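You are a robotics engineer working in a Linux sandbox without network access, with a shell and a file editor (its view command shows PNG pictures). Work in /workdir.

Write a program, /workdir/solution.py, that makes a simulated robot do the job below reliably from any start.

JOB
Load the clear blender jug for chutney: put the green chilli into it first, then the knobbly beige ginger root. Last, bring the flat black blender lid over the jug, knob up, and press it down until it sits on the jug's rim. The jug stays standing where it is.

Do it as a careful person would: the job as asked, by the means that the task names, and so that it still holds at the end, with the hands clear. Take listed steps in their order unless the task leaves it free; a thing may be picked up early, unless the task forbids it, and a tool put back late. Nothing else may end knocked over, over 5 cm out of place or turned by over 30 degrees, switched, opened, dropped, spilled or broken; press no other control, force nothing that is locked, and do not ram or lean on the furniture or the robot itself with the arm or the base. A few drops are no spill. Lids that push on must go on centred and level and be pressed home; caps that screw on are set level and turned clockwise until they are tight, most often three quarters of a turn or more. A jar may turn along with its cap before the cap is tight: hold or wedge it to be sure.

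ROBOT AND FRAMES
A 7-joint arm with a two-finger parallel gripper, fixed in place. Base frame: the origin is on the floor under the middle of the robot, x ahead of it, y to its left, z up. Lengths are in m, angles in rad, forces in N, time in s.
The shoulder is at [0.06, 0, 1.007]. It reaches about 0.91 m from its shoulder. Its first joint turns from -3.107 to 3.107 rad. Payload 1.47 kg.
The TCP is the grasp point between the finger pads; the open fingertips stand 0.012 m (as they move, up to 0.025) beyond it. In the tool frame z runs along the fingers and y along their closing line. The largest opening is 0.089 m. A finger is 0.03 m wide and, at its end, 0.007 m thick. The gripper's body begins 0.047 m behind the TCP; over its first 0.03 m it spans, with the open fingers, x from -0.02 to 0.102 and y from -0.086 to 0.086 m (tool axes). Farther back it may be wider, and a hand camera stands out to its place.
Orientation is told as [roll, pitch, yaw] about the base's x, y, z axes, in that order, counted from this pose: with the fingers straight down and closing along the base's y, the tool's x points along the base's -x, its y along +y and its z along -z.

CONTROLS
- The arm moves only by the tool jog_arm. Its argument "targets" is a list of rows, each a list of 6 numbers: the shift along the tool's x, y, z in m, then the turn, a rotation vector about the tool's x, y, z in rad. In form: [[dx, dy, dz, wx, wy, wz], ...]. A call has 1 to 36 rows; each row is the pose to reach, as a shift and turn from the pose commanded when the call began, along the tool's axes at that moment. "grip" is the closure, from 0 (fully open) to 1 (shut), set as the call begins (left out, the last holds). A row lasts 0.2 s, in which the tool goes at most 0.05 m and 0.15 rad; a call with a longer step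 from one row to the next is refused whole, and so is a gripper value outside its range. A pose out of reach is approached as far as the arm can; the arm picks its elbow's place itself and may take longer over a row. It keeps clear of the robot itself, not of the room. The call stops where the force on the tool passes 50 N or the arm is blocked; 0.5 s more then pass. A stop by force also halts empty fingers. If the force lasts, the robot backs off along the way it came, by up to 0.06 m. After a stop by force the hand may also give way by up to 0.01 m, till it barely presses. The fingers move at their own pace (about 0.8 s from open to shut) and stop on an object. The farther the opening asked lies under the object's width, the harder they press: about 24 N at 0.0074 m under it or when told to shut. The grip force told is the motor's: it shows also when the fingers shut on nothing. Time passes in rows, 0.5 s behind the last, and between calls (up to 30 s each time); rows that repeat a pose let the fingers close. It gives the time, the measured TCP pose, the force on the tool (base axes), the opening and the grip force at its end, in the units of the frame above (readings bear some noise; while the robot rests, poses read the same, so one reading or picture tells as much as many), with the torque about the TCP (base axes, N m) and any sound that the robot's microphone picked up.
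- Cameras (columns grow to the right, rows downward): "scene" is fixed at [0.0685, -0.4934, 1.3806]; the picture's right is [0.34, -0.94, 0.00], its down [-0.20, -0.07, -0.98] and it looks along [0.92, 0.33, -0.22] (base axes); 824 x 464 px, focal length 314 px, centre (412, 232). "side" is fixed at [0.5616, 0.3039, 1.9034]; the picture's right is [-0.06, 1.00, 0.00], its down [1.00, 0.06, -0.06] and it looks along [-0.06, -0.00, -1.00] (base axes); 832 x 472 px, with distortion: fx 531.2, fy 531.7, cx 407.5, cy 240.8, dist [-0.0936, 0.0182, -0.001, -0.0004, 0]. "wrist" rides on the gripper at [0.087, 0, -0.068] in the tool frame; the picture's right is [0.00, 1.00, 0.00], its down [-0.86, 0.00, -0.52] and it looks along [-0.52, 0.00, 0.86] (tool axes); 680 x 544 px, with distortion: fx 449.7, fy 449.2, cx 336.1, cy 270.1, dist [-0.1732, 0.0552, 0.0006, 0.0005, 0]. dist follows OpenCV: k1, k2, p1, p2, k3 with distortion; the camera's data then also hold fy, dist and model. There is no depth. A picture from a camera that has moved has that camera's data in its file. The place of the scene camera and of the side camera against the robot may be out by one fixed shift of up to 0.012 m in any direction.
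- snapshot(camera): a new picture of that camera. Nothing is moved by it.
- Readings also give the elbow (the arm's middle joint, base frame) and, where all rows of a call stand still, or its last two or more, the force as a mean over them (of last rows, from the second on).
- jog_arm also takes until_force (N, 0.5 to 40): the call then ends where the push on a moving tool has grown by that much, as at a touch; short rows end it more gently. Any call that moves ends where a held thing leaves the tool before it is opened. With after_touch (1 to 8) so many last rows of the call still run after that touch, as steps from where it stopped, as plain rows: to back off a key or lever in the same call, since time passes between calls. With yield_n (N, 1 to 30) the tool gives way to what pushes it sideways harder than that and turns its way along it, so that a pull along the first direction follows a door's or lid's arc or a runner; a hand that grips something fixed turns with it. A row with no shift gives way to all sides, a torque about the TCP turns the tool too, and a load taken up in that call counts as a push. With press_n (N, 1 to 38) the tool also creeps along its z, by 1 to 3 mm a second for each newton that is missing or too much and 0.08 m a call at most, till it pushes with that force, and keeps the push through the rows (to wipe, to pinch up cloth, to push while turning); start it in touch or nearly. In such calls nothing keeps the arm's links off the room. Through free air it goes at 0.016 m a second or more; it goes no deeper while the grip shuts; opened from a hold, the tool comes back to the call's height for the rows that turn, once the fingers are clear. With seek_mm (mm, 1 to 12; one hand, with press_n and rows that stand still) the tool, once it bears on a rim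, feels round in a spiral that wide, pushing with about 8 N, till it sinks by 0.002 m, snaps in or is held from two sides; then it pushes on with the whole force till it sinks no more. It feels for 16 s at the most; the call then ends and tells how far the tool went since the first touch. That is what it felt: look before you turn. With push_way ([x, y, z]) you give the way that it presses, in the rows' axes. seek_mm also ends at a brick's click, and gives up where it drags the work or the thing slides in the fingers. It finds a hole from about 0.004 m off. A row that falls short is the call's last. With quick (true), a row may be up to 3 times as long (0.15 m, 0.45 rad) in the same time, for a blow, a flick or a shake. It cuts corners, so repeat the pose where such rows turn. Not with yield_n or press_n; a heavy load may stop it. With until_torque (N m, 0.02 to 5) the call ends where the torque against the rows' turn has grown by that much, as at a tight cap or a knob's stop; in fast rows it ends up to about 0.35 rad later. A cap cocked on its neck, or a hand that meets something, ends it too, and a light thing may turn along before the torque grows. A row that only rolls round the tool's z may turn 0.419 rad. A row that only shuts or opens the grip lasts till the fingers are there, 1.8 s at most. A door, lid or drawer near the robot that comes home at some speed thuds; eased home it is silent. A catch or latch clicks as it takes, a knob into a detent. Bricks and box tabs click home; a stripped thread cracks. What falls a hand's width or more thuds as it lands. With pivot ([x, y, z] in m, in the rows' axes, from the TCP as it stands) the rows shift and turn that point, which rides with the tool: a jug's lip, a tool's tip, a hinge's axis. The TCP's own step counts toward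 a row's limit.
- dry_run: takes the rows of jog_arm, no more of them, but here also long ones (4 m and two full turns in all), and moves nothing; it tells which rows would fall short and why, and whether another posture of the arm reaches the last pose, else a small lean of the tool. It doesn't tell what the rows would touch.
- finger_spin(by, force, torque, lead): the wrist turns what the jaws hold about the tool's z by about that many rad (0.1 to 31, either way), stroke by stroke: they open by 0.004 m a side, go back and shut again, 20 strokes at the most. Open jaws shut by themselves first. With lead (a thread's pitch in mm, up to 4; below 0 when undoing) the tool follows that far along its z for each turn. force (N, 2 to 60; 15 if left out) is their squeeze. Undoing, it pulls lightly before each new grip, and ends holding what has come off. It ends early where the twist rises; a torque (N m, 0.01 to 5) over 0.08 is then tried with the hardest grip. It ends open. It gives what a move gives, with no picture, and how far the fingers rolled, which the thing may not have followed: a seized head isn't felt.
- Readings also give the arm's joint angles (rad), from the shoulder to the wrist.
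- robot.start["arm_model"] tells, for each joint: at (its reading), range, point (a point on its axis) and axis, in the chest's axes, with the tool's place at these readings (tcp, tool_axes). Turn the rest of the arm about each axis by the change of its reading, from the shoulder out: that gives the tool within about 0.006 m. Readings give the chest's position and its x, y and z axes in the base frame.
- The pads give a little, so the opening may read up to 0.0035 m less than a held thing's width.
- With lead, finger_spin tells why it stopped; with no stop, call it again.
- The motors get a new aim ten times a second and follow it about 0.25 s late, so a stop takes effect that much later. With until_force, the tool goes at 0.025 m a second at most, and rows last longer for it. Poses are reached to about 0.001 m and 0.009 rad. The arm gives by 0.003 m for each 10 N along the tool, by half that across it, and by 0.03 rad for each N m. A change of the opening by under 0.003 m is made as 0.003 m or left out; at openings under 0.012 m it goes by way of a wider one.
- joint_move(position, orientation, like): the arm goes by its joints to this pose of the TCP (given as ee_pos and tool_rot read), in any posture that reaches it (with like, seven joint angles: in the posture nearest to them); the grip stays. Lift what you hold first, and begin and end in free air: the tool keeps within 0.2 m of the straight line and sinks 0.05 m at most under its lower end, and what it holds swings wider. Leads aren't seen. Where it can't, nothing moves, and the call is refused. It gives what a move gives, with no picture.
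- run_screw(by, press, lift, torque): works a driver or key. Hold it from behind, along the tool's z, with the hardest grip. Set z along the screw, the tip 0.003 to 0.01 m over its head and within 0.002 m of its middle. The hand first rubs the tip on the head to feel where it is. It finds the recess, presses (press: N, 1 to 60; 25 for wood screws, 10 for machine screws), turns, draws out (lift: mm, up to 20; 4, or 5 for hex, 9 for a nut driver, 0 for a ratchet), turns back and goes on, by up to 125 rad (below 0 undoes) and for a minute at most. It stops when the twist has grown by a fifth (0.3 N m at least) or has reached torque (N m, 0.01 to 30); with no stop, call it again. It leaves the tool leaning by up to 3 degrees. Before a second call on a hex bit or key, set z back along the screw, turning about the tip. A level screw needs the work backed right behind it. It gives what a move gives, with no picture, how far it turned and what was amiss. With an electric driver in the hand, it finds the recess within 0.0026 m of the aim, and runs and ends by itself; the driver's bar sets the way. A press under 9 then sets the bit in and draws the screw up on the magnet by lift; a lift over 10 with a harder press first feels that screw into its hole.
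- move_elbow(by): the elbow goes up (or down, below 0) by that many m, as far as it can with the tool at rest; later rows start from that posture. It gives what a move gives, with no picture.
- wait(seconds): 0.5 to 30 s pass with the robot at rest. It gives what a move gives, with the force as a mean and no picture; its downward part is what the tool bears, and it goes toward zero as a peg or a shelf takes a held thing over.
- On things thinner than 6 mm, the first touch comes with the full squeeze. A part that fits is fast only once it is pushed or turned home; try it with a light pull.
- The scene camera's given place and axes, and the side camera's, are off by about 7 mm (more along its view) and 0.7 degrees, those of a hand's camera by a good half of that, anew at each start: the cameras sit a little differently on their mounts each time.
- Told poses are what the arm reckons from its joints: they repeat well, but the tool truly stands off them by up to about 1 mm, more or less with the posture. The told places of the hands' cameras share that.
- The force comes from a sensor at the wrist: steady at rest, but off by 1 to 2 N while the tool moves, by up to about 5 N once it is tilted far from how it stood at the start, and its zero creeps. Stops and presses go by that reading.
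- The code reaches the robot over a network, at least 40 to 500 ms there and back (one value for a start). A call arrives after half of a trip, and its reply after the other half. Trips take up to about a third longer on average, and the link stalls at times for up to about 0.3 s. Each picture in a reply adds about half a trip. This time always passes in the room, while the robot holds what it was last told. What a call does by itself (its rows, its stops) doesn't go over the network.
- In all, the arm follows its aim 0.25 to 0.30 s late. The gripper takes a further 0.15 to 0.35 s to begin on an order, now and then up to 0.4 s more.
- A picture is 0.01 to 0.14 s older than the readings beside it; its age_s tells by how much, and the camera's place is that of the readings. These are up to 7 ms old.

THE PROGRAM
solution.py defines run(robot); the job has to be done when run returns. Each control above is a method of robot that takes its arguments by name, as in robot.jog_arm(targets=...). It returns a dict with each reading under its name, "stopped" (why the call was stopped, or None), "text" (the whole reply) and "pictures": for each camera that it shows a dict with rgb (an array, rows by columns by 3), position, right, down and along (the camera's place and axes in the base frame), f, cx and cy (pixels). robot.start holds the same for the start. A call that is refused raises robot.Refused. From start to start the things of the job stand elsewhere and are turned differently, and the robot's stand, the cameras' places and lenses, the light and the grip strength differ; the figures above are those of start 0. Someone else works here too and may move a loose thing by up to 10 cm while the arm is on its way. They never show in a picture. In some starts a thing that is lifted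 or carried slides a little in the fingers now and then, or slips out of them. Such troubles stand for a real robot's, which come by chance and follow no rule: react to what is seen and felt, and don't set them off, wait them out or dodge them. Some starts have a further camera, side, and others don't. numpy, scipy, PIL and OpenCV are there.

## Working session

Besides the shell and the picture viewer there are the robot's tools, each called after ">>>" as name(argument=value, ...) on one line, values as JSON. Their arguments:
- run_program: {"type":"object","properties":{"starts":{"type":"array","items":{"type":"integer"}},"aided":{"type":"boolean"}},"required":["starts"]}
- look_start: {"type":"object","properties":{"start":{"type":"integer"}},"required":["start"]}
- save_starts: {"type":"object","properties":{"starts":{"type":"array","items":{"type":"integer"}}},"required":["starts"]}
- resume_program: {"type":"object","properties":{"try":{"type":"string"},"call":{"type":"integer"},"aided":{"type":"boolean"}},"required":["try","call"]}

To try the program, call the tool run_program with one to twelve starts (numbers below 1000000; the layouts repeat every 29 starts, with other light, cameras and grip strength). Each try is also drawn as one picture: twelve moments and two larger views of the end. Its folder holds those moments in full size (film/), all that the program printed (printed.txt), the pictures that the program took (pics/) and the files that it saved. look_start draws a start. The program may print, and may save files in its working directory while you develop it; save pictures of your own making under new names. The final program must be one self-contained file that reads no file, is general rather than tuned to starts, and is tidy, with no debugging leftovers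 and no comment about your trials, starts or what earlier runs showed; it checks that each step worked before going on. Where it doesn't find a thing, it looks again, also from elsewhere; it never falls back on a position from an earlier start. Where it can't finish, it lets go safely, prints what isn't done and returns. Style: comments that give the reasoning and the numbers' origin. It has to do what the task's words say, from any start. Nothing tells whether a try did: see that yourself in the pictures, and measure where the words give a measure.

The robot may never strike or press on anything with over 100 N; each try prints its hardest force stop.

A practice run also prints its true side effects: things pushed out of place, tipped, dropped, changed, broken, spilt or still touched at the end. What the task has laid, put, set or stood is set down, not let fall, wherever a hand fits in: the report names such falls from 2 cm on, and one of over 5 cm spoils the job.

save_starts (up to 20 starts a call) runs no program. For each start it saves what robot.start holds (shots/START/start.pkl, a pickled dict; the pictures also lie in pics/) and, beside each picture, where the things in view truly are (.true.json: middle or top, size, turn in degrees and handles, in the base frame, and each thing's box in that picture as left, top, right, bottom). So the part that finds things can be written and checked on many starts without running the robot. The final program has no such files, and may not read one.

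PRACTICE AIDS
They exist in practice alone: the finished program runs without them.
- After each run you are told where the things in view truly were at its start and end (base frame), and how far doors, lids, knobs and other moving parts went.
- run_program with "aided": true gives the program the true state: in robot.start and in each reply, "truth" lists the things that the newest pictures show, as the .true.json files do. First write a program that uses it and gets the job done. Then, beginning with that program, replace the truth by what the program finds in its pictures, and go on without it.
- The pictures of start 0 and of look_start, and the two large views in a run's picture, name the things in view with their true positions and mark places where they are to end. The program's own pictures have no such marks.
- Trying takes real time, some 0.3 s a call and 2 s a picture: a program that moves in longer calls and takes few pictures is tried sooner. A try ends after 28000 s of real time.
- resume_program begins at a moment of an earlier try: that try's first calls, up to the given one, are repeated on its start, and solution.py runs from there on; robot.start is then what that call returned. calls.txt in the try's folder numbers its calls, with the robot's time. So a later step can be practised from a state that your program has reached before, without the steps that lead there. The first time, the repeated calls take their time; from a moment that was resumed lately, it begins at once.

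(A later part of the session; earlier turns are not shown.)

```bash
cd /workdir && sed -n 1080,1440p dev/core_v12.py
```

```text
        arm.set_gap(FULL_GAP)
        # The worktop runs along the robot's front and left side.
        views = self.sweep(np.array([1.65, 1.25, 0.8, 0.35, -0.1]) + shift)
        # Views from three other sides tell a turn of the camera's mount from a shift.
        for pose in (arm.around(0.3 + shift, 0.52, low, 0.1, -1.5), arm.around(0.6 + shift, 0.38, low, 0.9),
                     arm.around(0.95 + shift, 0.5, low, 0.1, 1.5)):
            arm.follow([pose])
            views.append(self.snap())
        self.mount, self.top = calibrate(views)
        for view in views:
            view.remount(self.mount)
        self.views, self.grey = views, worktop_colour(views)
        for name in ("jug", "lid", *FOODS):
            place = self.spot(name, views)
            if place is not None:
                self.places[name] = place
        if "jug" in self.places:
            self.jug = self.places.pop("jug")
            self.handle = handle_direction(views, self.jug)
        else:
            self.find_jug()

    def get_ready(self):
        """Survey, and do it over if that fails."""
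        for shift in (0, 0.2, -0.2):
            try:
                return self.survey(shift)
            except Setback as setback:
                print(setback)
        raise GiveUp("the worktop couldn't be surveyed")

    def spot(self, name, views):
        """Where these views show the thing on the worktop, or None."""
        if name in FOODS:
            food = find_food(views, name, self.grey, self.top)
            self.low_things += [food.outline] if food else []
            return food and food.middle
        eyes = np.array([view.at[:2] for view in views])
        middle, half = np.r_[(eyes.min(0) + eyes.max(0)) / 2, self.top], np.ptp(eyes, axis=0).max() / 2 + 0.3
        if name == "jug":
            return ring_search(views, JUG_RINGS, middle, half)
        foot = find_lid(views, middle, half)
        self.low_things += [] if foot is None else [lid_outline(foot)]
        return foot

    def search(self, name):
        """Look for a lost thing, first along the worktop, then all round and farther out."""
        print("looking for the", name)
        self.arm.follow([self.lifted(self.arm.pose)])
        self.clear_sight()
        # The pictures of one sweep overlap by about half.
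        for bearings, lean in (((-0.2, 0.2, 0.6, 1.0, 1.4, 1.8), 0.62), (np.linspace(2.0, -1.2, 9), 0.8)):
            place = self.spot(name, self.sweep(bearings, lean))
            if place is not None:
                return place
        raise GiveUp("the %s is nowhere to be seen" % name)

    def find_jug(self):
        """Find the jug and its handle anew, from three sides."""
        near, self.jug = self.jug, None
        for _ in range(2):
            near = self.search("jug") if near is None else near
            views = self.look_round(near)
            near = ring_search(views, JUG_RINGS, near, 0.2)
            if near is not None:
                self.jug, self.handle = near, handle_direction(views, near)
                return
        raise Setback("the jug doesn't show from close by")

    def check_jug(self, view):
        """Whether the view bears out the jug's place.  If not, the hand goes to look at the jug."""
        view = view.without(np.any([food_mask(view, name, self.grey) for name in FOODS], axis=0))
        foot, match, share = ring_refine([view], JUG_RINGS, self.jug)
        enough, self.jug_match = self.jug_match, JUG_MATCH
        # Under a quarter of the rings says nothing either way; 4 mm is the lid's play.
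        if share >= 0.25 and match > enough:
            return True
        foot = ring_search([view], JUG_RINGS, self.jug, 0.15)
        if share < 0.25 if foot is None else np.linalg.norm(foot - self.jug) < 0.004:
            return True
        print("the jug may have been moved")
        before, self.jug = self.jug, self.jug if foot is None else foot
        self.arm.follow([self.lifted(self.arm.pose)])
        self.find_jug()
        if np.linalg.norm(self.jug - before) < 0.003:
            self.jug_match = 0.6 * match    # it hasn't, so that view just shows it poorly
        return False

    def follow_lid(self, view):
        """Note the lid's place anew if the view shows it, as someone may have moved it by 0.1 m."""
        if "lid" in self.places:
            foot = find_lid([view], np.r_[self.places["lid"][:2], self.top], 0.11)
            # Without its knob in sight, an arc of the lid's edge may be taken for another.
            if foot is not None and view.sees(view.project(foot + LID_HEIGHT * UP)):
                self.places["lid"] = foot
                self.low_things.append(lid_outline(foot))

    # ---- The foods ------------------------------------------------------------------------------

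    def vantage(self, place, used):
        """A new place for the camera over a food: right above it, or as far off as it takes to see
        past the jug's wall and handle, which lean over a food at its foot."""
        spots = at_height(plan_grid(place, 0.05, 0.0125), self.top + 0.015).reshape(-1, 3)
        eyes = at_height(plan_grid(place, 0.2, 0.025), self.top + EYE).reshape(-1, 3)
        sights = np.linspace(spots[:, None], eyes, 40)[:22]             # as high as the jug is
        hidden = (self.from_jug(sights) < 0).any(0).mean(0)
        too_far = np.maximum(self.arm.distance(eyes) - max(self.arm.distance(place), 0.7), 0)
        # A tenth of the place hidden is as bad as a view from 0.14 m aside, or 0.02 m out of reach.
        costs = hidden + 0.7 * np.linalg.norm((eyes - place)[:, :2], axis=1) + 5 * too_far
        for eye in used:
            costs += np.linalg.norm(eyes - eye, axis=1) < 0.06
        return eyes[costs.argmin()]

    def locate_food(self, name):
        """The food as a view from above shows it."""
        place = self.places.pop(name, None)
        for _ in range(3):
            place, used = self.search(name) if place is None else place, []
            for _ in range(4):
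                eye, bearing = self.vantage(place, used), self.arm.bearing(place)
                view = self.look_at(place, back=(place - eye) @ compass(bearing),
                                    aside=(eye - place) @ compass(bearing + np.pi / 2))
                if not self.check_jug(view):
                    continue
                # Here a part of it will do, as a hint where to look next.
                food = find_food([view], name, self.grey, self.top, place, least=0.003)
                if food is None:
                    break
                aimed_at, place = np.linalg.norm((food.middle - place)[:2]) < 0.03, food.middle
                if aimed_at and food.whole and food.likeness() > 0.1:
                    self.places[name] = place
                    self.low_things.append(food.outline)
                    self.follow_lid(view)
                    self.map_round(place, [view])
                    return food
                used += [eye] * int(aimed_at)
            place = None
        raise GiveUp("the %s doesn't show whole from above" % name)

    def plan_grasps(self, food, low, tried):
        """Grasps with their costs.  Upright ones hold best; the hand leans only to reach far out or
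        to keep clear of things."""
        arm, thick, cramped = self.arm, FOODS[food.name]["thick"], self.crowding(food.middle) > 1
        widely = cramped or bool(tried)
        # Beyond the wider range of leans, the camera or the wrist would meet the worktop.
        leans = np.linspace(-0.6, 1.05, 12) if widely else np.linspace(-0.45, 0.9, 10)
        rolls, options = np.linspace(-0.2, 0.2, 5), []
        for (cost, middle, angle, width), slack in itertools.product(grips_on(food, widely), (0.02, 0.008)):
            gap = min(width + slack, FULL_GAP)
            headings = [arm.heading_at(middle, angle + flip) for flip in (0, np.pi)]
            poses = np.array([np.r_[middle, angles] for angles in itertools.product(rolls, leans, headings)])
            poses, bite = lowered(poses, gap, width, food.middle[2] - thick / 2)
            # A grip near one end, or with one finger raised, won't carry; the ginger may even shoot out.
            makeshift = cramped & ((np.linalg.norm(middle - food.middle) > 0.025) | (abs(poses[:, 3]) > 0.05))
            # The costs are weighed so that 1 is as bad as a grip 0.02 m off the food's middle.
            costs = (cost + 0.7 * (slack < 0.01) + 4 * poses[:, 4] ** 2 + 10 * abs(poses[:, 3])
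                     + DETOUR * makeshift * (food.name == "ginger"))
            for plan, blame in tried:
                if isinstance(plan, Grasp):
                    costs += blame * (0.5 + (abs(poses[:, 4:] - plan.pose[4:]) < [0.2, 0.6]).all(1))
            costs += np.where(bite > 0.002, self.strain([poses, backed(poses)], gap), np.inf)
            usable = np.flatnonzero(np.isfinite(costs))
            # A utensil that only the closed fingers meet would be picked up along with the food.
            in_ways = np.maximum(*(self.intrusion(poses[usable], g, low, 0.001) for g in (gap, width)))
            for k, in_way in zip(usable, in_ways):
                # A raised finger would pass over the utensil that it is to nudge aside.
                if in_way < 0.001 or slack < 0.01 and abs(poses[k, 3]) < 0.05:
                    grasp = Grasp(poses[k], gap, width, in_way, makeshift[k])
                    options.append((costs[k] + min(in_way / 0.001, 3), grasp))
        return options

    def strain(self, stages, gap):
        """What it costs to turn the wrist far, to stretch it or the arm and to come close to things, for
        plans that each pass through one pose of every stage; infinite for those that can't be done."""
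        arm = self.arm
        turn = abs(stages[0][:, 5] - [arm.bearing(pose) for pose in stages[0]])
        reach = np.min([arm.spare_reach(poses) for poses in stages], axis=0)
        bend = np.min([arm.wrist_bend(poses) for poses in stages], axis=0)
        room, crowded = np.full(len(turn), np.inf), np.zeros(len(turn))
        # The last joint turns by 3.1 rad either way; poses are reached to about 2 mm.
        usable = (turn < 2.9) & (reach > 0.004)
        for poses in stages:
            room[usable] = np.minimum(room[usable], self.room(poses[usable], gap))
            usable &= room > 0.004
            crowded[usable] = np.maximum(crowded[usable], self.intrusion(poses[usable], gap, self.tall, 0.01))
            usable &= crowded < 0.01
        costs = (0.2 * turn + 3 * np.maximum(turn - 2.3, 0) + np.maximum(0.02 - reach, 0) / 0.01
                 + np.maximum(BEND - bend, 0) / 0.2 + (np.maximum(0.02 - room, 0) + crowded) / 0.005)
        return np.where(usable, costs, np.inf)

    def slides(self, food, low, lengths):
        """The shifts that take the food to a better place without running it into the jug or the lid
        or near the edge: (the cost of that place and of utensils in the way, shift)."""
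        now, outline = self.crowding(food.middle), food.outline[::5]
        for angle, length in itertools.product(np.linspace(0, 2 * np.pi, 24, endpoint=False), lengths):
            shifts = np.linspace(0, length, 9)[:, None] * compass(angle)
            crowding, swept = self.crowding(food.middle + shifts), outline + shifts[:, None]
            clear = np.minimum(self.from_things(swept), inset(self.edge, swept) - 0.02).min(1)
            # It has to gain 0.014 m of room, and may lose 0.01 m on the way.
            better = crowding[-1] < now - 0.7 and crowding.max() < now + 0.5
            if better and clear.min() > min(clear[0], 0.005) - 0.002:
                yield crowding[-1] + 3 * (low.query(swept[1:])[0] < 0.003).any(1).mean(), shifts[-1]

    def plan_pushes(self, food, low, tried):
        """Pushes with their costs.  Shut fingers fit where open ones don't, and a food goes straight
        ahead of them the better, the nearer to its middle they meet it."""
        headings = self.arm.bearing(food.middle) + np.linspace(-2.8, 2.8, 15)
        angles = np.array(list(itertools.product(np.linspace(-0.4, 0.4, 5), np.linspace(-0.5, 0.75, 6), headings)))
        tilts, plans = 3 * angles[:, 1] ** 2 + 6 * angles[:, 0] ** 2, []
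        for (cost, shift), lane in itertools.product(self.slides(food, low, (0.045, 0.09)), (0, 0.012, -0.012)):
            way = shift / np.linalg.norm(shift)
            poses, overhang = behind_food(food, angles, way, lane)
            behind = (food.middle - poses[:, :3]) @ way
            costs = DETOUR + cost + tilts + abs(lane) / 0.015 + abs(behind) / 0.04 + overhang / 0.005
            for plan, blame in tried:
                if isinstance(plan, Push):
                    costs += blame * (0.5 + (np.linalg.norm((poses - plan.pose)[:, :2], axis=1) < 0.015))
            # The fingers go 0.01 m before the food starts to move.
            plans += [(costs[k], Push(poses[k], 0.0, shift + 0.01 * way)) for k in np.flatnonzero(behind > 0)]
        plans.sort(key=lambda plan: plan[0])
        options = []
        # Clearances take long to work out, so that is done in batches, the cheapest pushes first.
        for start in range(0, len(plans), 500):
            least, pushes = zip(*plans[start:start + 500])
            poses, shifts = np.array([p.pose for p in pushes]), np.array([p.shift for p in pushes])
            stages = [poses, moved(poses, shifts), moved(poses, shifts / 2), backed(poses)]
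            costs = least + self.strain(stages, 0.0)
            usable = np.flatnonzero(np.isfinite(costs))
            usable = usable[self.intrusion(poses[usable], 0.0, low, 0.002) == 0]
            options += [(costs[k], pushes[k]) for k in usable]
            if len(options) > 25 and min(option[0] for option in options) < least[-1]:
                break                           # the rest can't be cheaper
        return options

    def choose(self, options, above):
        """Of (cost, plan) pairs, the cheapest plan whose pose, its first item, and the pose above that
        the arm finds it can follow to."""
        for _, plan in sorted(options, key=lambda option: option[0])[:25]:
            way = self.route(self.arm.pose, above(plan[0]))
            if way is not None and self.arm.can_follow([*way, plan[0]]):
                return plan
        raise Setback("no pose for the hand is both clear and within reach")

    def take_food(self, name, tried):
        """Pick the food up, rather in another way than those tried in vain: (plan, its blame)."""
        arm = self.arm
        food, lid = self.locate_food(name), self.places.get("lid")
        # A finger and its play take up 0.02 m.
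        if lid is not None and np.linalg.norm((food.outline - lid)[:, :2], axis=1).min() < LID_RADIUS + 0.02:
            self.shift_lid(food.middle)
            raise Setback("the lid lay too close to the " + name)
        low = cKDTree(low_clutter(food, self.grey, self.top))
        options = self.plan_grasps(food, low, tried)
        if all(cost > DETOUR or grasp.makeshift for cost, grasp in options):
            # Unseen worktop is mapped as something tall, so more views may show more room.
            self.map_round(food.middle, [food.view, *self.look_round(food.middle)])
            options = self.plan_grasps(food, low, tried) + self.plan_pushes(food, low, tried)
        plan = self.choose(options, backed)
        arm.set_gap(plan.gap)
        self.go(backed(plan.pose))
        arm.settle(backed(plan.pose))
        tried.append((plan, 0.5))               # the food may just show poorly from here
        if coverage(self.snap(), food, self.grey) < 0.75:
            raise Setback("the %s isn't where it was" % name)
        tried[-1] = (plan, 2.0)
        if isinstance(plan, Push):
            self.push_clear(food, plan)
            raise Setback("the %s lay too cramped to be taken at once" % name)
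        self.straddle(food, plan)
        self.close_on(food, plan, low)
        tried[-1] = (plan, 0.5)                 # a slip from here on says little against the pose
        # The load is modelled as spheres 6 mm inside its outline, which reach 3 mm beyond it.
        rim = food.outline[::max(len(food.outline) // 40, 1)]
        rim = rim + (food.middle - rim) * (0.006 / np.linalg.norm(food.middle - rim, axis=1, keepdims=True))
        self.load = np.c_[(rim - arm.pose[:3]) @ axes_of(arm.pose), np.full(len(rim), 0.009)]
        self.load_name, self.taken_at = name, (arm.pose, backed(plan.pose), plan.gap)
        del self.places[name]
        arm.follow([backed(plan.pose)])
        self.check_hold()

    def push_clear(self, food, push):
        """Bring the shut fingers down behind the food and push it, till they meet anything heavy."""
        arm = self.arm
        arm.feel(push.pose)
        if arm.pose[2] < push.pose[2] + 0.0025:
            arm.feel(moved(push.pose, push.shift), step=0.004)
            self.places[food.name] = food.middle + 0.8 * np.r_[(arm.pose - push.pose)[:2], 0]
            arm.follow([moved(arm.pose, 0.3 * (push.pose - arm.pose)[:3] + 0.003 * UP)])
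        arm.follow([backed(arm.pose)])

    def straddle(self, food, grasp):
        """Bring the open fingers down on both sides of the food."""
        arm = self.arm
        if grasp.in_way > 0.001:
            # Narrow fingers go down to just over the food and spread, which nudges the utensil aside.
            arm.set_gap(grasp.width - 0.006)
            arm.feel(moved(grasp.pose, UP * (FOODS[food.name]["thick"] + 0.003)))
            arm.set_gap(grasp.gap + 2 * (grasp.in_way + 0.012))
            arm.set_gap(grasp.gap)
        arm.feel(grasp.pose)
        if arm.pose[2] > grasp.pose[2] + 0.0025 or coverage(self.snap(), food, self.grey) < 0.6:
            arm.follow([backed(grasp.pose)])
            raise Setback("the fingers didn't come down on both sides of the " + food.name)

    def close_on(self, food, grasp, low):
        """Shut the fingers on the food, and open them again unless the hold is fit to carry it."""
        arm = self.arm
        # A makeshift grip is a light one, as a hard one might shoot the food at the jug.
        if FOODS[food.name]["tender"] or grasp.makeshift:
            arm.pinch(grasp.width - 0.003)
        else:
            arm.set_gap(0)
        # The pads give by up to 3.5 mm; a much narrower gap means that the food has swung round.
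        if grasp.makeshift or not (arm.holds() and -0.012 < arm.gap - grasp.width < 0.008):
            self.draw_clear(food, grasp, low)
            arm.set_gap(grasp.gap)
            arm.follow([backed(arm.pose)])
            raise Setback("the %s has to be taken anew, by a better hold" % food.name)

    def draw_clear(self, food, grasp, low):
        """Draw what lies between the fingers 0.05 m toward the open, if it doesn't lie there already.
        The best way is along the closing line, as even a loose food is pushed along that."""
        arm, across = self.arm, compass(self.arm.pose[5] + np.pi / 2)
        # Fingers that have shut to less than the planned width have come down on the worktop.
        rise = UP * (0.002 + max(tip_reach(arm.gap) - tip_reach(grasp.width), 0))
        for _, shift in sorted(self.slides(food, low, [0.05]), key=lambda s: s[0] - abs(s[1] @ across) / 0.05):
            poses = np.array([moved(arm.pose, rise + share * shift) for share in (0.5, 1)])
            if np.isfinite(self.strain([poses, backed(poses)], grasp.gap)).all():
                arm.nudge(rise)
                arm.feel(poses[-1], step=0.005)
                return

    def plan_drops(self, name, gap):
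        """Poses for letting the food go, and heights to come from, with their costs.  The knuckles are
        wider than the jug, so only the fingertips go in: as deep as leaves them 7 mm of room when open."""
        bearing, options = self.arm.bearing(self.jug), []
        taken_lean, slope = self.taken_at[0][4], FOODS[name]["slope"]
        for turn, more, sign in itertools.product(np.linspace(-2.8, 2.8, 9), (0, 0.15, 0.3, 0.6, 0.9), (1, -1)):
            # Beyond these leans the camera or the wrist would be lowest.
            lean = np.clip(taken_lean + sign * (slope + more), -0.35, 1.2)
            if abs(lean - taken_lean) < 0.9 * slope:
                continue
            pose = np.r_[0, 0, 0, 0, lean, bearing + turn]
            load = self.load[:, :3] @ axes_of(pose).T
            middle = np.array(cv2.minEnclosingCircle((load[:, :2] * 1000).astype(np.float32))[0]) / 1000
            pose[:3] = self.jug + np.r_[-middle, JUG_HEIGHT + 0.015 - (load[:, 2] - self.load[:, 3]).min()]
            hover = self.lifted(pose)[2] - 0.02
            poses = np.array([moved(pose, UP * (z - pose[2])) for z in np.arange(hover, pose[2] - 0.12, -0.003)])
            reach, bend = self.arm.spare_reach(poses), self.arm.wrist_bend(poses)
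            depth = np.argmin(np.r_[(self.room(poses, gap, hollow=True) > 0.007) & (reach > 0.006), False])
            if depth:
                # The cost is the food's height, plus a few mm for poses that strain the arm, and up
                # to 0.1 m for those that straighten the wrist, as the fingers have no room to sway here.
                height = poses[depth - 1, 2] + load[:, 2].mean()
                cost = (height + 0.008 * abs(turn) + 0.03 * max(lean - 0.9, 0) + 0.03 * max(more - 0.3, 0)
                        + max(0.02 - reach[:depth].min(), 0) + 0.2 * max(BEND - bend[:depth].min(), 0))
                options.append((cost, (poses[depth - 1], hover)))
        return options

    def drop_food(self, name):
        """Carry the held food to the jug, lower it in and let it go."""
```

```bash
cd /workdir && sed -n 1440,1767p dev/core_v12.py
```

```text
        """Carry the held food to the jug, lower it in and let it go."""
        arm = self.arm
        for _ in range(3):
            gap = min(arm.gap + 0.016, FULL_GAP)        # 8 mm a side frees a knob or a bend
            options = self.plan_drops(name, gap)
            hovers = {id(pose): hover for _, (pose, hover) in options}

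            def above(pose):
                return moved(pose, UP * (hovers[id(pose)] - pose[2]))

            pose, _ = self.choose(options, above)
            self.go(above(pose))
            arm.settle(above(pose))
            if self.check_jug(self.snap()):
                break
        else:
            raise Setback("the jug doesn't stay in one place")
        blocked = arm.feel(pose, step=0.004)
        self.check_hold()
        middle = arm.pose[:3] + axes_of(arm.pose) @ self.load[:, :3].mean(0)
        if blocked and middle[2] > self.top + JUG_HEIGHT:
            arm.follow([above(pose)])
            raise Setback("the %s caught on the jug's rim" % name)
        arm.set_gap(gap)
        self.load = None
        arm.follow([above(pose)])
        arm.set_gap(FULL_GAP)                   # here, a food that hung in the fingers still falls in

    def in_jug(self, name):
        """Whether the food lies in the jug."""
        views = [self.look_at(self.jug, height=0.44)]
        if not self.check_jug(views[0]):
            views = [self.look_at(self.jug, height=0.44)]
        foot, match, _ = ring_refine(views, JUG_RINGS, self.jug)
        self.jug = foot if match > 0.4 else self.jug
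        grid = plan_grid(self.jug, 0.15, 0.002)
        out = np.linalg.norm(grid - self.jug[:2], axis=-1)

        def share(height, where):
            """How much of the food's area all views show on this level."""
            points = at_height(grid, self.top + height)
            shown = [view.read(food_mask(view, name, self.grey), view.project(points)) for view in views]
            return (np.all(shown, axis=0) & where).sum() * 0.002 ** 2 / FOODS[name]["area"]

        # Down the axis, on the level of the jug's floor, neither reflections in the wall nor food
        # lying outside against the foot show within 0.04 m of the middle.
        if share(0.055, out < 0.04) > 0.15:
            return True
        # It may stand against the wall: then three views meet on it inside, and not on the worktop.
        views = self.look_round(self.jug)
        inside = max(share(height, out < np.interp(height, *JUG_WALL)) for height in np.arange(0.04, 0.18, 0.01))
        return inside > max(share(FOODS[name]["thick"] / 2, out > JUG_WALL[1][0]), 0.08)

    def put_in(self, name):
        """Take the food to the jug until a picture shows it inside."""
        tried, carried = [], False
        for _ in range(ATTEMPTS):
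            try:
                if carried and self.near_jug(name) and self.in_jug(name):
                    self.places.pop(name, None)
                    print("the %s is in the jug" % name)
                    return
                carried = False
                self.take_food(name, tried)
                carried = True
                self.drop_food(name)
            except Setback as setback:
                print(setback)
                self.let_go()
        raise GiveUp("the %s couldn't be put into the jug" % name)

    # ---- The lid --------------------------------------------------------------------------------

    def locate_lid(self):
        """The foot and the normal of the lid on the worktop."""
        place = self.places.pop("lid", None)
        for _ in range(5):
            place = self.search("lid") if place is None else place
            view = self.look_at(place)
            if not self.check_jug(view):
                continue
            near, place = place, find_lid([view], np.r_[place[:2], self.top], 0.2)
            if place is None or np.linalg.norm((place - near)[:2]) > 0.05:
                continue
            # The plug's ring matches by about 0.6 where it shows, and by less than 0 where not.
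            if ring_match([view], LID_PLUG_RING, place)[0][0] > 0.3:
                raise GiveUp("the lid lies upside down")
            normal = UP
            # A lid that lies high, or matches worse than a level one, may lean on a utensil.
            if place[2] > self.top + 0.001 or ring_refine([view], LID_RINGS, place)[1] < 0.6:
                foot, tilted, _ = fit_lid([view, *self.look_round(place)], place, UP, 0.015, 0.2)
                if foot[2] > self.top + 0.002:
                    place, normal = foot, tilted
            self.places["lid"] = place
            self.low_things.append(lid_outline(place))
            self.map_round(place, [view])
            return place, normal
        raise GiveUp("the lid doesn't show from above")

    def knob_pose(self, foot, normal, lean, heading):
        """The pose whose pads pinch the knob's middle, their lower corners skimming the lid."""
        pose = np.r_[foot, 0, lean, heading]
        pad = np.array([-min(0.025 * lean, 0.007), 0, tip_reach(KNOB)])
        rise = LID_SHOULDER + SKIM + (0.015 + pad[0]) * np.sin(lean)
        return tipped(moved(pose, UP * rise - axes_of(pose) @ pad), foot, normal)

    def take_lid(self, foot, normal):
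        """Pick the lid up by its knob."""
        arm, gap, options = self.arm, KNOB + 0.018, []
        over_jug = self.jug + UP * (JUG_HEIGHT + 0.04)

        def above(pose):
            return moved(pose, 0.05 * normal)

        # The lid is carried level, so the lean it is taken with has to reach over the jug as well.
        for lean, turn in itertools.product((0.1, 0.2, 0.3, 0.4, 0.5), np.linspace(-1.2, 1.2, 7)):
            pose = self.knob_pose(foot, normal, lean, arm.bearing(foot) + turn)
            poses = np.array([pose, above(pose), self.knob_pose(over_jug, UP, lean, arm.bearing(self.jug))])
            room, reach = self.room(poses[:2], gap, lid=False).min(), arm.spare_reach(poses).min()
            if room > 0.004 and reach > 0.006:
                # As with the foods: upright is best, and the last 0.03 m of room or reach cost extra.
                cost = 3 * lean + 0.3 * abs(turn) + max(0.025 - room, 0) / 0.006 + max(0.03 - reach, 0) / 0.02
                options.append((cost + self.intrusion(pose, gap, self.tall, 0.01)[0] / 0.005, (pose,)))
        pose, = self.choose(options, above)
        arm.set_gap(gap)
        self.go(above(pose))
        seen, match, _ = ring_refine([self.snap()], LID_RINGS, foot, normal)
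        if match < 0.35:
            raise Setback("the lid isn't where it was")
        pose = moved(pose, seen - foot)
        arm.follow([moved(pose, 0.018 * normal)])
        arm.settle(moved(pose, 0.018 * normal))
        arm.feel(pose, step=0.002)
        if arm.misses(pose, 0.003):
            arm.follow([above(pose)])
            raise Setback("the fingers didn't come down beside the lid's knob")
        arm.set_gap(0)
        self.taken_at = arm.pose, above(pose), gap
        # The pads give by up to 3.5 mm.
        if abs(arm.gap - KNOB) > 0.007:
            arm.set_gap(gap)
            arm.follow([above(pose)])
            raise Setback("the fingers didn't close on the lid's knob")
        del self.places["lid"]
        self.hold_lid((seen - arm.pose[:3]) @ axes_of(arm.pose), normal @ axes_of(arm.pose))
        self.see_held_lid()
        arm.follow([moved(arm.pose, 0.05 * UP)])
        self.check_hold()

    def shift_lid(self, point):
        """Set the lid down 0.04 m aside, away from a point but well on the worktop."""
        foot, normal = self.locate_lid()
        for turn in (0, 0.5, -0.5, 1, -1, 1.5, -1.5):
            shift = 0.04 * compass(direction(point, foot) + turn)
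            if inset(self.edge, foot + shift) > 0.06 and self.from_jug(foot + shift) > LID_RADIUS + 0.02:
                self.take_lid(foot, normal)
                pose, above, gap = self.taken_at
                self.taken_at = moved(pose, shift), moved(above, shift), gap
                self.let_go()
                return

    def hold_lid(self, foot, normal):
        """Note how the lid sits in the hand, and fill it with two rings of spheres."""
        self.lid_in_hand, self.load_name = (foot, normal), "lid"
        edge = circles(foot[None], normal[None], LID_RADIUS - 0.011, 0.011, 36)[0]
        self.load = np.c_[np.vstack([edge, (edge + foot + 0.011 * normal) / 2]), np.full(72, 0.012)]

    def see_held_lid(self):
        """Measure how the lid sits in the fingers now."""
        view, tool, (foot, normal) = self.snap(hide_load=False), axes_of(self.arm.pose), self.lid_in_hand
        foot, normal, match = fit_lid([view], self.arm.pose[:3] + tool @ foot, tool @ normal, 0.008, 0.12)
        if match < 0.35:
            raise Setback("the lid doesn't show in the fingers as it should")
        # The tilt is only seen to 0.03 rad; a smaller change is none.
        tilted = np.linalg.norm(normal @ tool - self.lid_in_hand[1]) > 0.045
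        self.hold_lid((foot - self.arm.pose[:3]) @ tool, normal @ tool if tilted else self.lid_in_hand[1])

    def lid_pose(self, foot):
        """The pose that holds the lid level with its foot at this place."""
        held, normal = self.lid_in_hand
        # The worktop's normal in the tool frame is (sin lean, sin roll cos lean, -cos roll cos lean).
        pose = np.r_[foot, np.arctan2(normal[1], -normal[2]), np.arcsin(normal[0]), self.arm.bearing(self.jug)]
        return moved(pose, -axes_of(pose) @ held)

    def seat_lid(self):
        """Lower the held lid onto the jug, press it home and let it go."""
        arm = self.arm
        for _ in range(4):
            rim = self.jug + UP * JUG_HEIGHT
            # No halt on the way: a lid that falls when it is half over the rim turns over.
            self.go(self.lid_pose(rim + 0.006 * UP))
            self.see_held_lid()
            over, home = self.lid_pose(rim + 0.006 * UP), self.lid_pose(rim - LID_PLUG * UP)
            arm.settle(over)
            touched = arm.feel(moved(home, -0.008 * UP), step=0.002)
            self.check_hold()
            # A plug that lands on the rim stops 12 mm high; half of that tells the two apart.
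            if touched and arm.pose[2] < home[2] + LID_PLUG / 2:
                arm.press_down(PRESS)
                arm.set_gap(KNOB + 0.018)
                self.load, self.places["lid"] = None, rim - LID_PLUG * UP
                arm.follow([self.lifted(moved(arm.pose, 0.04 * UP))])
                return
            print("the lid's plug didn't go in")
            arm.follow([self.lid_pose(rim + 0.02 * UP)])
            # The lid hides what is right under it, so the jug is looked at from 0.11 m short of it.
            self.go(self.lid_pose(rim + 0.035 * UP - 0.11 * compass(arm.bearing(rim))))
            self.check_jug(self.snap())
            self.see_held_lid()
        raise Setback("the lid doesn't go in")

    def lid_on_jug(self):
        """The lid's foot and normal if it lies on top of the jug, else None."""
        home = self.jug + UP * (JUG_HEIGHT - LID_PLUG)
        views = self.look_round(home)
        # It may be seated, lie flat on the rim, or tip toward the jug's middle with its plug half in.
        rises, tilts = np.array([(0, 0), (0.013, 0), (0.008, 0.1), (0.009, 0.2), (0.011, 0.3)]).T[..., None, None]
        shifts = np.mgrid[-16:17, -16:17, 0:1].reshape(3, -1).T * 0.004
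        inward = -shifts / (np.linalg.norm(shifts, axis=1, keepdims=True) + 1e-9)
        feet = (home + shifts + rises * UP).reshape(-1, 3)
        normals = (np.cos(tilts) * UP + np.sin(tilts) * inward).reshape(-1, 3)
        total, seen = ring_match(views, LID_RINGS, feet, normals, blur=2)
        best = np.argmax(total / (seen + 0.1))
        foot, normal, match = fit_lid(views, feet[best], normals[best], 0.012, 0.1)
        # The open jug's rim passes for the lid's edge too, but 17 mm too low and without a knob.
        if match < 0.5 or foot[2] < home[2] - 0.006:
            return None
        self.places["lid"] = foot
        return foot, normal

    def is_seated(self, foot, normal):
        """With one side of its plug on the rim, the lid lies 8 mm high and 0.1 rad askew or more."""
        return foot[2] < self.top + JUG_HEIGHT - LID_PLUG + 0.004 and tilt_of(normal) < 0.065

    def press_knob(self, foot):
        """Press a lid that lies on the jug home, with shut fingertips on the middle of its knob."""
        arm = self.arm
        pose = np.r_[foot + UP * LID_HEIGHT, 0, 0.1, arm.bearing(foot)]
        pose = moved(pose, -axes_of(pose) @ [0, 0, tip_reach(0)])
        arm.set_gap(0)
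        self.go(moved(pose, 0.02 * UP))
        touched = arm.feel(moved(pose, -0.012 * UP), step=0.002)
        if touched:
            arm.press_down(PRESS)
        arm.follow([self.lifted(moved(pose, 0.04 * UP))])
        if not touched:
            raise Setback("the fingers didn't meet the lid's knob")

    def close_jug(self):
        """Put the lid on until it has been pressed home and pictures show it seated."""
        carried = pressed = False
        for _ in range(ATTEMPTS):
            try:
                lid = self.lid_on_jug() if carried and self.near_jug("lid") else None
                seated = lid is not None and self.is_seated(*lid)
                if seated and pressed:
                    print("the lid sits on the jug's rim")
                    return
                carried, pressed = lid is not None, False
                if seated:                      # it slipped out right over the jug
                    self.press_knob(lid[0])
                else:
                    self.take_lid(*(lid or self.locate_lid()))
                    carried = True
                    self.seat_lid()
                pressed = True
            except Setback as setback:
                print(setback)
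                self.let_go()
        raise GiveUp("the lid couldn't be seated on the jug")

    # ---- Mending --------------------------------------------------------------------------------

    def let_go(self):
        """Set a load down where it was taken from, or note where it fell."""
        arm = self.arm
        arm.rest()
        if self.load is None:
            return
        pose, above, gap = self.taken_at
        try:
            if arm.holds():
                self.go(above)
                arm.feel(moved(pose, -0.004 * UP))
                arm.set_gap(gap)
                arm.follow([above])
        except Setback as setback:
            print(setback)
            arm.rest()
        if arm.holds():
            raise GiveUp("the %s can't be put back" % self.load_name)
        self.load, self.places[self.load_name] = None, np.r_[arm.pose[:2], self.top]
        arm.set_gap(gap)                        # or the robot would stop the next move for the loss, too

    def withdraw(self):
        """Leave off: set a load down, open the hand and raise it over everything."""
        arm = self.arm
        try:
            try:
                self.let_go()
            except GiveUp:                      # it can't go back, so it goes onto what is under it
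                arm.feel(moved(arm.pose, UP * (self.top - arm.pose[2])))
                arm.set_gap(arm.gap + 0.016)
                self.load = None
            if self.top is not None:
                self.go(self.lifted(arm.pose))
                self.clear_sight()
        except (Setback, self.robot.Refused) as trouble:
            print(trouble)

    def near_jug(self, name):
        """Whether the thing left the fingers near enough to the jug to have landed in it or on it."""
        return name not in self.places or np.linalg.norm((self.places[name] - self.jug)[:2]) < 0.15


def run(robot):
    job = Job(robot)
    todo = ["put the chilli into the jug", "put the ginger into the jug", "press the lid onto the jug"]
    try:
        job.get_ready()
        for name in FOODS:
            job.put_in(name)
            todo.pop(0)
        job.close_jug()
        print("done: the chilli and the ginger are in the jug and its lid is on")
    except Exception as trouble:                # whatever it is, the hand must not stay on a thing
        job.withdraw()
        print("stopped, because %s; not done: %s" % (trouble, ", ".join(todo)))
```

```bash
cd /workdir && cat dev/e16.py && echo ------- && cat dev/hook_flip.py && echo ------- && cat dev/hook_flip1.py && echo ------ && cat dev/wrap.py && echo ----- && cat dev/ed.py && echo ---- && cat dev/t31.py; ls runs | tail -8
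```

```text
from ed import *
sub('''KNOB = 0.050 ''','''LID_RIM = (0.067, 0.028)    # midway between edge and plug of a lid on its knob: radius, height
KNOB = 0.050 ''')
sub('''def handle_line(''','''def sideways(point, way, slope, side):
    """The pose whose fingers, one over the other, point this compass way and so steeply down, and
    reach 12 mm past the point.  The side, 1 or -1, is that of the camera."""
    return backed(np.r_[point, side * (np.pi / 2 - slope), 0, way + side * np.pi / 2], tip_reach(0.03) - 0.012)


def handle_line(''')
sub('''    sideways = np.array([u, np.cross(normal, u)])
''','''    across = np.array([u, np.cross(normal, u)])
''')
sub('''x[:, 3:] @ sideways''','''x[:, 3:] @ across''')
sub('''                raise GiveUp("the lid lies upside down")
''','''                self.turn_lid_over(view, ring_refine([view], LID_PLUG_RING, np.r_[place[:2], self.top])[0])
                raise Setback("the lid lay upside down and had to be turned over")
''')
sub('''    def knob_pose(self''','''    def plan_turnovers(self, foot, gap):
        """Ways to turn over a lid that lies on its knob, with their costs: the pose that pinches its
        rim, those that spin it in the air, and those that lay it down again on the same spot."""
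        # The flattest slope at which the lower knuckle clears the worktop.  The lid sits askew in the
        # fingers by as much, so once spun it hangs down by the hand's slope plus this one.
        slope, (radius, height), options = 0.7, LID_RIM, []
        for turn, side in itertools.product(np.linspace(-1.2, 1.2, 13), (1, -1)):
            way = self.arm.bearing(foot) + turn

            def rim(hang):
                """Where the rim is when the lid stands on its far side at this angle."""
                return foot + radius * (1 - 2 * np.cos(hang)) * compass(way) + 2 * radius * np.sin(hang) * UP

            pinch = sideways(rim(0) + height * UP, way, slope, side)
            top = rim(0.8) + 0.075 * UP         # the lid's far side passes 0.03 m over the worktop
            spin = [sideways(top, way, slope, side), np.r_[top, 0, np.pi / 2 - 0.4, way],
                    sideways(top, way, 0.1, -side)]
            lay = [sideways(rim(0.8), way, 0.1, -side), sideways(rim(0.5) + 0.01 * UP, way, 0.3, -side),
                   sideways(rim(0.2) + 0.01 * UP, way, slope, -side)]
            poses = steps([backed(pinch), pinch, *spin, *lay, backed(lay[-1])], 0.03, 0.25)
            lids = poses[:, :3] + axes_of(poses) @ ((foot + height * UP - pinch[:3]) @ axes_of(pinch))
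            tight = np.maximum(LID_RADIUS + 0.01 - self.from_jug(lids[3:]), 0).max()
            cost = self.strain(poses[:, None], gap)[0] + abs(turn) + tight / 0.003
            options += [(cost, (pinch, spin, lay))] * bool(np.isfinite(cost))
        return options

    def turn_lid_over(self, view, foot):
        """Pinch the rim of a lid that lies on its knob, spin the hand by half a turn and lay it down."""
        arm, gap = self.arm, 0.034              # the rim is 0.024 m thick, slantwise
        self.low_things.append(lid_outline(foot))
        self.map_round(foot, [view])
        for _, (pinch, spin, lay) in sorted(self.plan_turnovers(foot, gap), key=lambda option: option[0]):
            if arm.can_follow([self.lifted(backed(pinch)), pinch, *spin, *lay]):
                break
        else:
            raise GiveUp("the lid lies upside down where the hand can't turn it over")
        self.places["lid"] = foot
        arm.set_gap(gap)
        self.go(self.lifted(backed(pinch)))
        self.go(backed(pinch))
        arm.settle(backed(pinch))
        if not arm.feel(pinch):
            arm.set_gap(0)
        if not (arm.holds() and abs(arm.gap - 0.022) < 0.006):
            arm.set_gap(gap)
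            arm.follow([backed(pinch)])
            raise Setback("the fingers didn't close on the upturned lid's rim")
        tool, self.taken_at = axes_of(arm.pose), (arm.pose, backed(pinch), gap)
        self.hold_lid((self.places.pop("lid") + LID_HEIGHT * UP - arm.pose[:3]) @ tool, -UP @ tool)
        arm.follow([*spin, moved(lay[0], 0.03 * UP)])
        self.check_hold()
        arm.feel(lay[0])
        # With its far side on the worktop, the lid rides down on the lower finger.
        arm.set_gap(gap + 0.01)
        self.load, self.places["lid"] = None, foot
        for pose in (*lay[1:], backed(lay[-1])):
            arm.feel(pose, step=0.005)
        arm.follow([self.lifted(arm.pose)])

    def knob_pose(self''')
-------


def run(robot):
    job = Job(robot); job.get_ready()
    try:
        job.close_jug(); print('done')
    except GiveUp as e:
        job.withdraw(); print('stopped', e)
-------


def run(robot):
    job = Job(robot); job.get_ready(); arm = job.arm
    place = job.places.pop('lid')
    view = job.look_at(place)
    place = find_lid([view], place, 0.2)
    foot = ring_refine([view], LID_PLUG_RING, np.r_[place[:2], job.top])[0]
    print('foot', place, foot)
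    job.low_things.append(lid_outline(foot)); job.map_round(foot, [view])
    pinch, spin, lay = min(job.plan_turnovers(foot, 0.034), key=lambda o: o[0])[1]
    job.places['lid'] = foot
    arm.set_gap(0.034); job.go(job.lifted(backed(pinch))); job.go(backed(pinch)); arm.settle(backed(pinch))
    for d in (0.03, 0.02, 0.01, 0.0):
        arm.feel(backed(pinch, d)); job.snap()
    for g in (0.028, 0.022, 0.016):
        arm.set_gap(g); job.snap()
------


# ---- development wrapper
import pickle as _pk, traceback as _tb, builtins as _bi
_run = run
class _Rec:
    def __init__(s, r):
        s.r = r; s.start = r.start; s.Refused = r.Refused; s.log = []; s.truth = {}; s.n = 0; s.t = 0
        s.see(r.start)
    def see(s, rep):
        s.t = rep.get('time', s.t)
        for t in rep.get('truth') or []:
            if t['name'] in ('chilli', 'ginger root', 'blender lid', 'blender jug'):
                s.truth[t['name']] = t
    def __getattr__(s, name):
        def call(**kw):
            s.n += 1
            try: rep = getattr(s.r, name)(**kw)
            except s.r.Refused as e:
                s.log.append((name, kw, str(e))); s.f.write('%d %s REFUSED %s\n' % (s.n, name, e)); raise
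            s.log.append((name, kw, rep)); s.see(rep)
            k = {a: (len(b) if a == 'targets' else b) for a, b in kw.items() if a not in ('like', 'push_way', 'camera', 'position', 'orientation')}
            tr = ' '.join('%s%s/%s/%s' % (t['name'].split()[-1][:3] if t['name'] != 'ginger root' else 'gin', t['centre'], t['yaw'], t['tilt']) for t in rep.get('truth') or [] if t['name'] in s.truth) if name == 'snapshot' else ''
            txt = '' if name == 'snapshot' else rep['text'][:200] if name == 'dry_run' else '%s %s %s F%s gap %s q%s %s %s' % (rep['time'], rep['ee_pos'], rep['tool_rot'], rep['force'], rep['finger_gap'], [round(x, 1) for x in rep['joint angles']], (rep['stopped'] or '')[:110], rep.get('heard', ''))
            s.f.write(('%d %s %s %s %s' % (s.n, name[:4], k or '', txt, tr)).replace(', ', ',') + '\n'); s.f.flush()
            return rep
        return call
def run(robot):
    global print
    rec = _Rec(robot); rec.f = open('log.txt', 'w')
    def print(*a):
        rec.f.write('>>> ' + ' '.join(map(str, a)) + '\n')
        if str(a[0]).startswith(('done', 'stopped')): _bi.print(*a)
    try: _run(rec)
    except Exception:
        rec.f.write(_tb.format_exc()); raise
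    finally:
        rec.f.close(); _pk.dump(dict(start=robot.start, log=rec.log), open('rec.pkl', 'wb'))
-----
"""tiny edit helper: replace a def/method by name or exact text"""
import re
P='/workdir/dev/core.py'
def rd(): return open(P).read()
def sub(a,b,n=1):
    s=rd(); assert s.count(a)==n,(s.count(a),a); open(P,'w').write(s.replace(a,b))
def fn(name,new):
    s=rd(); m=list(re.finditer(r'^( *)def %s\('%name,s,re.M)); m=[x for x in m if len(x.group(1))<=4]; assert len(m)==1,(name,len(m)); m=m[0]
    ind=len(m.group(1)); lines=s[m.start():].split('\n'); k=1
    while k<len(lines) and (not lines[k].strip() or len(lines[k])-len(lines[k].lstrip())>ind): k+=1
    while not lines[k-1].strip(): k-=1
    rest=lines[k:]
    if not new.strip():
        while rest and not rest[0].strip(): rest.pop(0)
        open(P,'w').write(s[:m.start()]+'\n'.join(rest)); return
    open(P,'w').write(s[:m.start()]+new.strip('\n')+'\n'+'\n'.join(rest))
----
from rec import *
C=core(); r,job=surveyed('061_start157',C); job.low_things=[C.lid_outline(job.places['lid'])]
foot=job.places.pop('lid'); job.map_round(foot,[])
o=sorted(job.plan_turnovers(foot,0.034),key=lambda o:o[0]); print(len(o),[round(x[0],1) for x in o])
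p,spin,lay=o[0][1]
np.set_printoptions(precision=3,suppress=True)
for q,g in [(p,.034)]+[(q,.024) for q in spin]+[(q,.044) for q in lay]:
    pts,rad=job.spheres(q,g); print(q,'low %.4f'%((pts[0,:,2]-rad).min()-job.top),'reach %.3f'%job.arm.spare_reach(q), C.axes_of(q)[:,2])
ps=C.steps(lay,0.005,0.03); pts,rad=job.spheres(ps,.044); print((pts[...,2]-rad).min(1)-job.top)
ps=C.steps([p,*spin,C.moved(lay[0],0.03*C.UP),lay[0]],0.02,0.2)
tool=C.axes_of(p); job.hold_lid((foot+C.LID_HEIGHT*C.UP-p[:3])@tool,-C.UP@tool)
pts,rad=job.spheres(ps,.024); print((pts[...,2]-rad).min(1)-job.top)
060_start154
060_start155
060_start156
060_start157
061_start157
062_start157
063_start157
x008_start2
```

```bash
cd /workdir && d=$(ls -d runs/063* | head -1); ls $d $d/pics | head -60; cat $d/printed.txt | cut -c1-260 | head -60; echo; cat runs/060_start157/printed.txt | cut -c1-200 | head -30; tail -30 runs/060_start157/calls.txt | cut -c1-200
```

```text
runs/063_start157:
calls.txt
film
film.png
log.txt
pics
printed.txt
rec.pkl
solution.py

runs/063_start157/pics:
118_wrist.json
118_wrist.png
120_wrist.json
120_wrist.png
123_wrist.json
123_wrist.png
125_wrist.json
125_wrist.png
127_wrist.json
127_wrist.png
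130_wrist.json
130_wrist.png
132_wrist.json
132_wrist.png
135_wrist.json
135_wrist.png
139_wrist.json
139_wrist.png
145_wrist.json
145_wrist.png
147_wrist.json
147_wrist.png
149_wrist.json
149_wrist.png
151_wrist.json
151_wrist.png
154_wrist.json
154_wrist.png
156_wrist.json
156_wrist.png
158_wrist.json
158_wrist.png

the chilli is in the jug
the ginger is in the jug
a move was stopped: stopped in row 14: the held thing left the tool; the commanded pose is now the measured one
stopped, because the lid lies upside down; not done: press the lid onto the jug
60 141.7 s jog_arm
61 142.2 s snapshot
62 145.4 s jog_arm
63 145.9 s snapshot
64 148.5 s dry_run
65 150.1 s jog_arm
66 152.5 s jog_arm
67 152.9 s snapshot
68 154.6 s jog_arm
69 157.6 s jog_arm
70 160.0 s jog_arm
71 160.4 s snapshot
72 162.7 s jog_arm
73 163.4 s dry_run
74 167.3 s jog_arm
75 169.2 s wait
76 171.2 s jog_arm
77 173.4 s jog_arm
78 175.0 s jog_arm
79 175.4 s snapshot
80 177.5 s jog_arm
81 177.9 s snapshot
82 180.5 s jog_arm
83 181.0 s snapshot
84 185.4 s jog_arm
85 185.8 s snapshot
86 188.6 s jog_arm
87 189.0 s snapshot
88 191.3 s wait
89 192.8 s jog_arm
```

```bash
cd /workdir && tail -28 runs/063_start157/log.txt | cut -c1-260; python3 - <<'E'
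from PIL import Image
import glob
fs=[f'runs/063_start157/pics/{n}_wrist.png' for n in (139,145,147,149,151,154,156,158)]
ims=[Image.open(f).convert('RGB').point(lambda v:int(255*(v/255)**0.6)).resize((510,408)) for f in fs]
M=Image.new('RGB',(510*4,408*2))
for i,im in enumerate(ims): M.paste(im,((i%4)*510,(i//4)*408))
M.save('v/m063.png')
E
```

```text
11 snap   chi[0.549,0.392,0.854]/12.0/140 jug[0.555,0.379,0.903]/-45.0/0 gin[0.522,0.385,0.857]/-57.0/57 lid[0.619,0.169,0.819]/163.0/180
12 jog_ {'targets': 14} 213.8 [0.5578,0.1532,1.1414] [0.0,0.103,1.946] F[-0.2,-0.3,0.0] gap 0.0883 q[-0.0,0.2,0.4,1.3,-0.2,1.7,1.6]   
13 snap   chi[0.549,0.392,0.854]/12.0/140 jug[0.555,0.379,0.903]/-45.0/0 gin[0.522,0.385,0.857]/-57.0/57 lid[0.619,0.169,0.819]/163.0/180
14 jog_ {'targets': 22} 219.9 [0.373,0.2148,1.1409] [0.002,0.897,-2.541] F[-0.1,-0.7,0.4] gap 0.0883 q[0.6,-1.0,-0.0,2.7,-0.1,0.5,0.0]   
15 snap   chi[0.549,0.392,0.854]/12.0/140 jug[0.555,0.379,0.903]/-45.0/0 gin[0.522,0.385,0.857]/-57.0/57 lid[0.619,0.169,0.819]/163.0/180
16 jog_ {'targets': 23} 226.1 [0.3514,0.4066,1.1423] [0.002,0.099,-0.688] F[-0.1,-0.5,0.2] gap 0.0883 q[1.4,0.1,-0.6,1.4,0.2,1.6,-1.6]   
17 snap   chi[0.549,0.392,0.854]/12.0/140 jug[0.555,0.379,0.903]/-45.0/0 gin[0.522,0.385,0.857]/-57.0/57 lid[0.619,0.169,0.819]/163.0/180
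18 jog_ {'targets': 22} 242.6 [0.5722,0.1537,1.0998] [0.0,0.485,-2.854] F[-0.2,-0.4,-0.1] gap 0.0883 q[1.0,-0.2,-0.6,2.0,-0.2,0.8,0.1]   
19 join  244.5 [0.5736,0.1546,1.099] [0.0,0.483,-2.854] F[-0.2,-0.6,0.1] gap 0.0883 q[0.3,-0.2,-0.0,2.0,-0.0,0.8,0.0]   
20 snap   chi[0.549,0.392,0.854]/12.0/140 jug[0.555,0.379,0.903]/-45.0/0 gin[0.522,0.385,0.857]/-57.0/57 lid[0.619,0.169,0.819]/163.0/180
>>> foot [0.61970264 0.17003012 0.79984554] [0.61895996 0.17004445 0.79984554]
21 jog_ {'targets': 1,'grip': 0.6179775280898876} 252.9 [0.5735,0.1547,1.0992] [0.0,0.483,-2.852] F[-0.2,-0.5,0.0] gap 0.0336 q[0.3,-0.2,-0.0,2.0,-0.0,0.8,0.0]   
22 jog_ {'targets': 18} 257.5 [0.5667,0.0675,1.0775] [-0.869,-0.002,2.67] F[-0.2,-0.6,0.4] gap 0.0336 q[0.2,-0.1,-0.3,2.1,0.9,1.1,-0.1]   
23 jog_ {'targets': 7} 259.9 [0.566,0.0686,0.8679] [-0.872,0.002,2.663] F[0.0,-0.5,0.2] gap 0.0336 q[0.1,0.2,-0.3,2.3,1.4,0.9,-0.7]   
24 jog_ {'targets': 7,'until_force': 3.5} 262.3 [0.5742,0.0816,0.8552] [-0.872,0.002,2.665] F[0.2,-0.7,0.2] gap 0.0336 q[0.2,0.3,-0.3,2.2,1.4,0.9,-0.7]   
25 snap   chi[0.549,0.392,0.854]/12.0/140 jug[0.555,0.379,0.903]/-45.0/0 gin[0.522,0.385,0.857]/-57.0/57 lid[0.619,0.169,0.819]/163.0/180
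26 jog_ {'targets': 4,'until_force': 3.5} 264.8 [0.5768,0.0879,0.8494] [-0.872,0.002,2.665] F[-0.1,-0.6,0.2] gap 0.0336 q[0.2,0.3,-0.2,2.2,1.4,0.9,-0.7]   
27 snap   chi[0.549,0.392,0.854]/12.0/140 jug[0.555,0.379,0.903]/-45.0/0 gin[0.522,0.385,0.857]/-57.0/57 lid[0.619,0.169,0.819]/163.0/180
28 jog_ {'targets': 4,'until_force': 3.5} 267.2 [0.5802,0.0951,0.8418] [-0.872,0.002,2.665] F[0.1,-0.7,0.1] gap 0.0336 q[0.2,0.3,-0.2,2.2,1.5,0.8,-0.7]   
29 snap   chi[0.549,0.392,0.854]/12.0/140 jug[0.555,0.379,0.903]/-45.0/0 gin[0.522,0.385,0.857]/-57.0/57 lid[0.619,0.169,0.819]/163.0/180
30 jog_ {'targets': 4,'until_force': 3.5} 269.7 [0.5839,0.1017,0.8369] [-0.867,-0.007,2.672] F[0.1,-1.1,1.3] gap 0.0336 q[0.2,0.3,-0.2,2.2,1.5,0.8,-0.7]   
31 snap   chi[0.549,0.392,0.854]/12.0/140 jug[0.555,0.379,0.903]/-45.0/0 gin[0.522,0.385,0.857]/-57.0/57 lid[0.622,0.176,0.823]/164.0/172
32 jog_ {'targets': 1,'grip': 0.6853932584269662} 272.0 [0.5838,0.1013,0.8371] [-0.867,-0.007,2.672] F[-0.1,-1.2,1.4] gap 0.0275 q[0.2,0.3,-0.2,2.2,1.5,0.8,-0.7]   
33 snap   chi[0.549,0.392,0.854]/12.0/140 jug[0.555,0.379,0.903]/-45.0/0 gin[0.522,0.385,0.857]/-57.0/57 lid[0.621,0.175,0.824]/164.0/168
34 jog_ {'targets': 1,'grip': 0.752808988764045} 274.2 [0.5837,0.1013,0.8373] [-0.869,-0.005,2.672] F[-0.2,-0.7,1.1] gap 0.0224 q[0.2,0.3,-0.2,2.2,1.5,0.8,-0.7]   
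35 snap   chi[0.549,0.392,0.854]/12.0/140 jug[0.555,0.379,0.903]/-45.0/0 gin[0.522,0.385,0.857]/-57.0/57 lid[0.623,0.176,0.825]/163.0/166
36 jog_ {'targets': 1,'grip': 0.8202247191011236} 276.5 [0.5845,0.1017,0.838] [-0.873,-0.004,2.674] F[0.2,-0.1,3.5] gap 0.0147 q[0.2,0.3,-0.2,2.2,1.5,0.8,-0.7]   
37 snap   chi[0.549,0.392,0.854]/12.0/140 jug[0.555,0.379,0.903]/-45.0/0 gin[0.522,0.385,0.857]/-57.0/57 lid[0.624,0.177,0.826]/163.0/164
```

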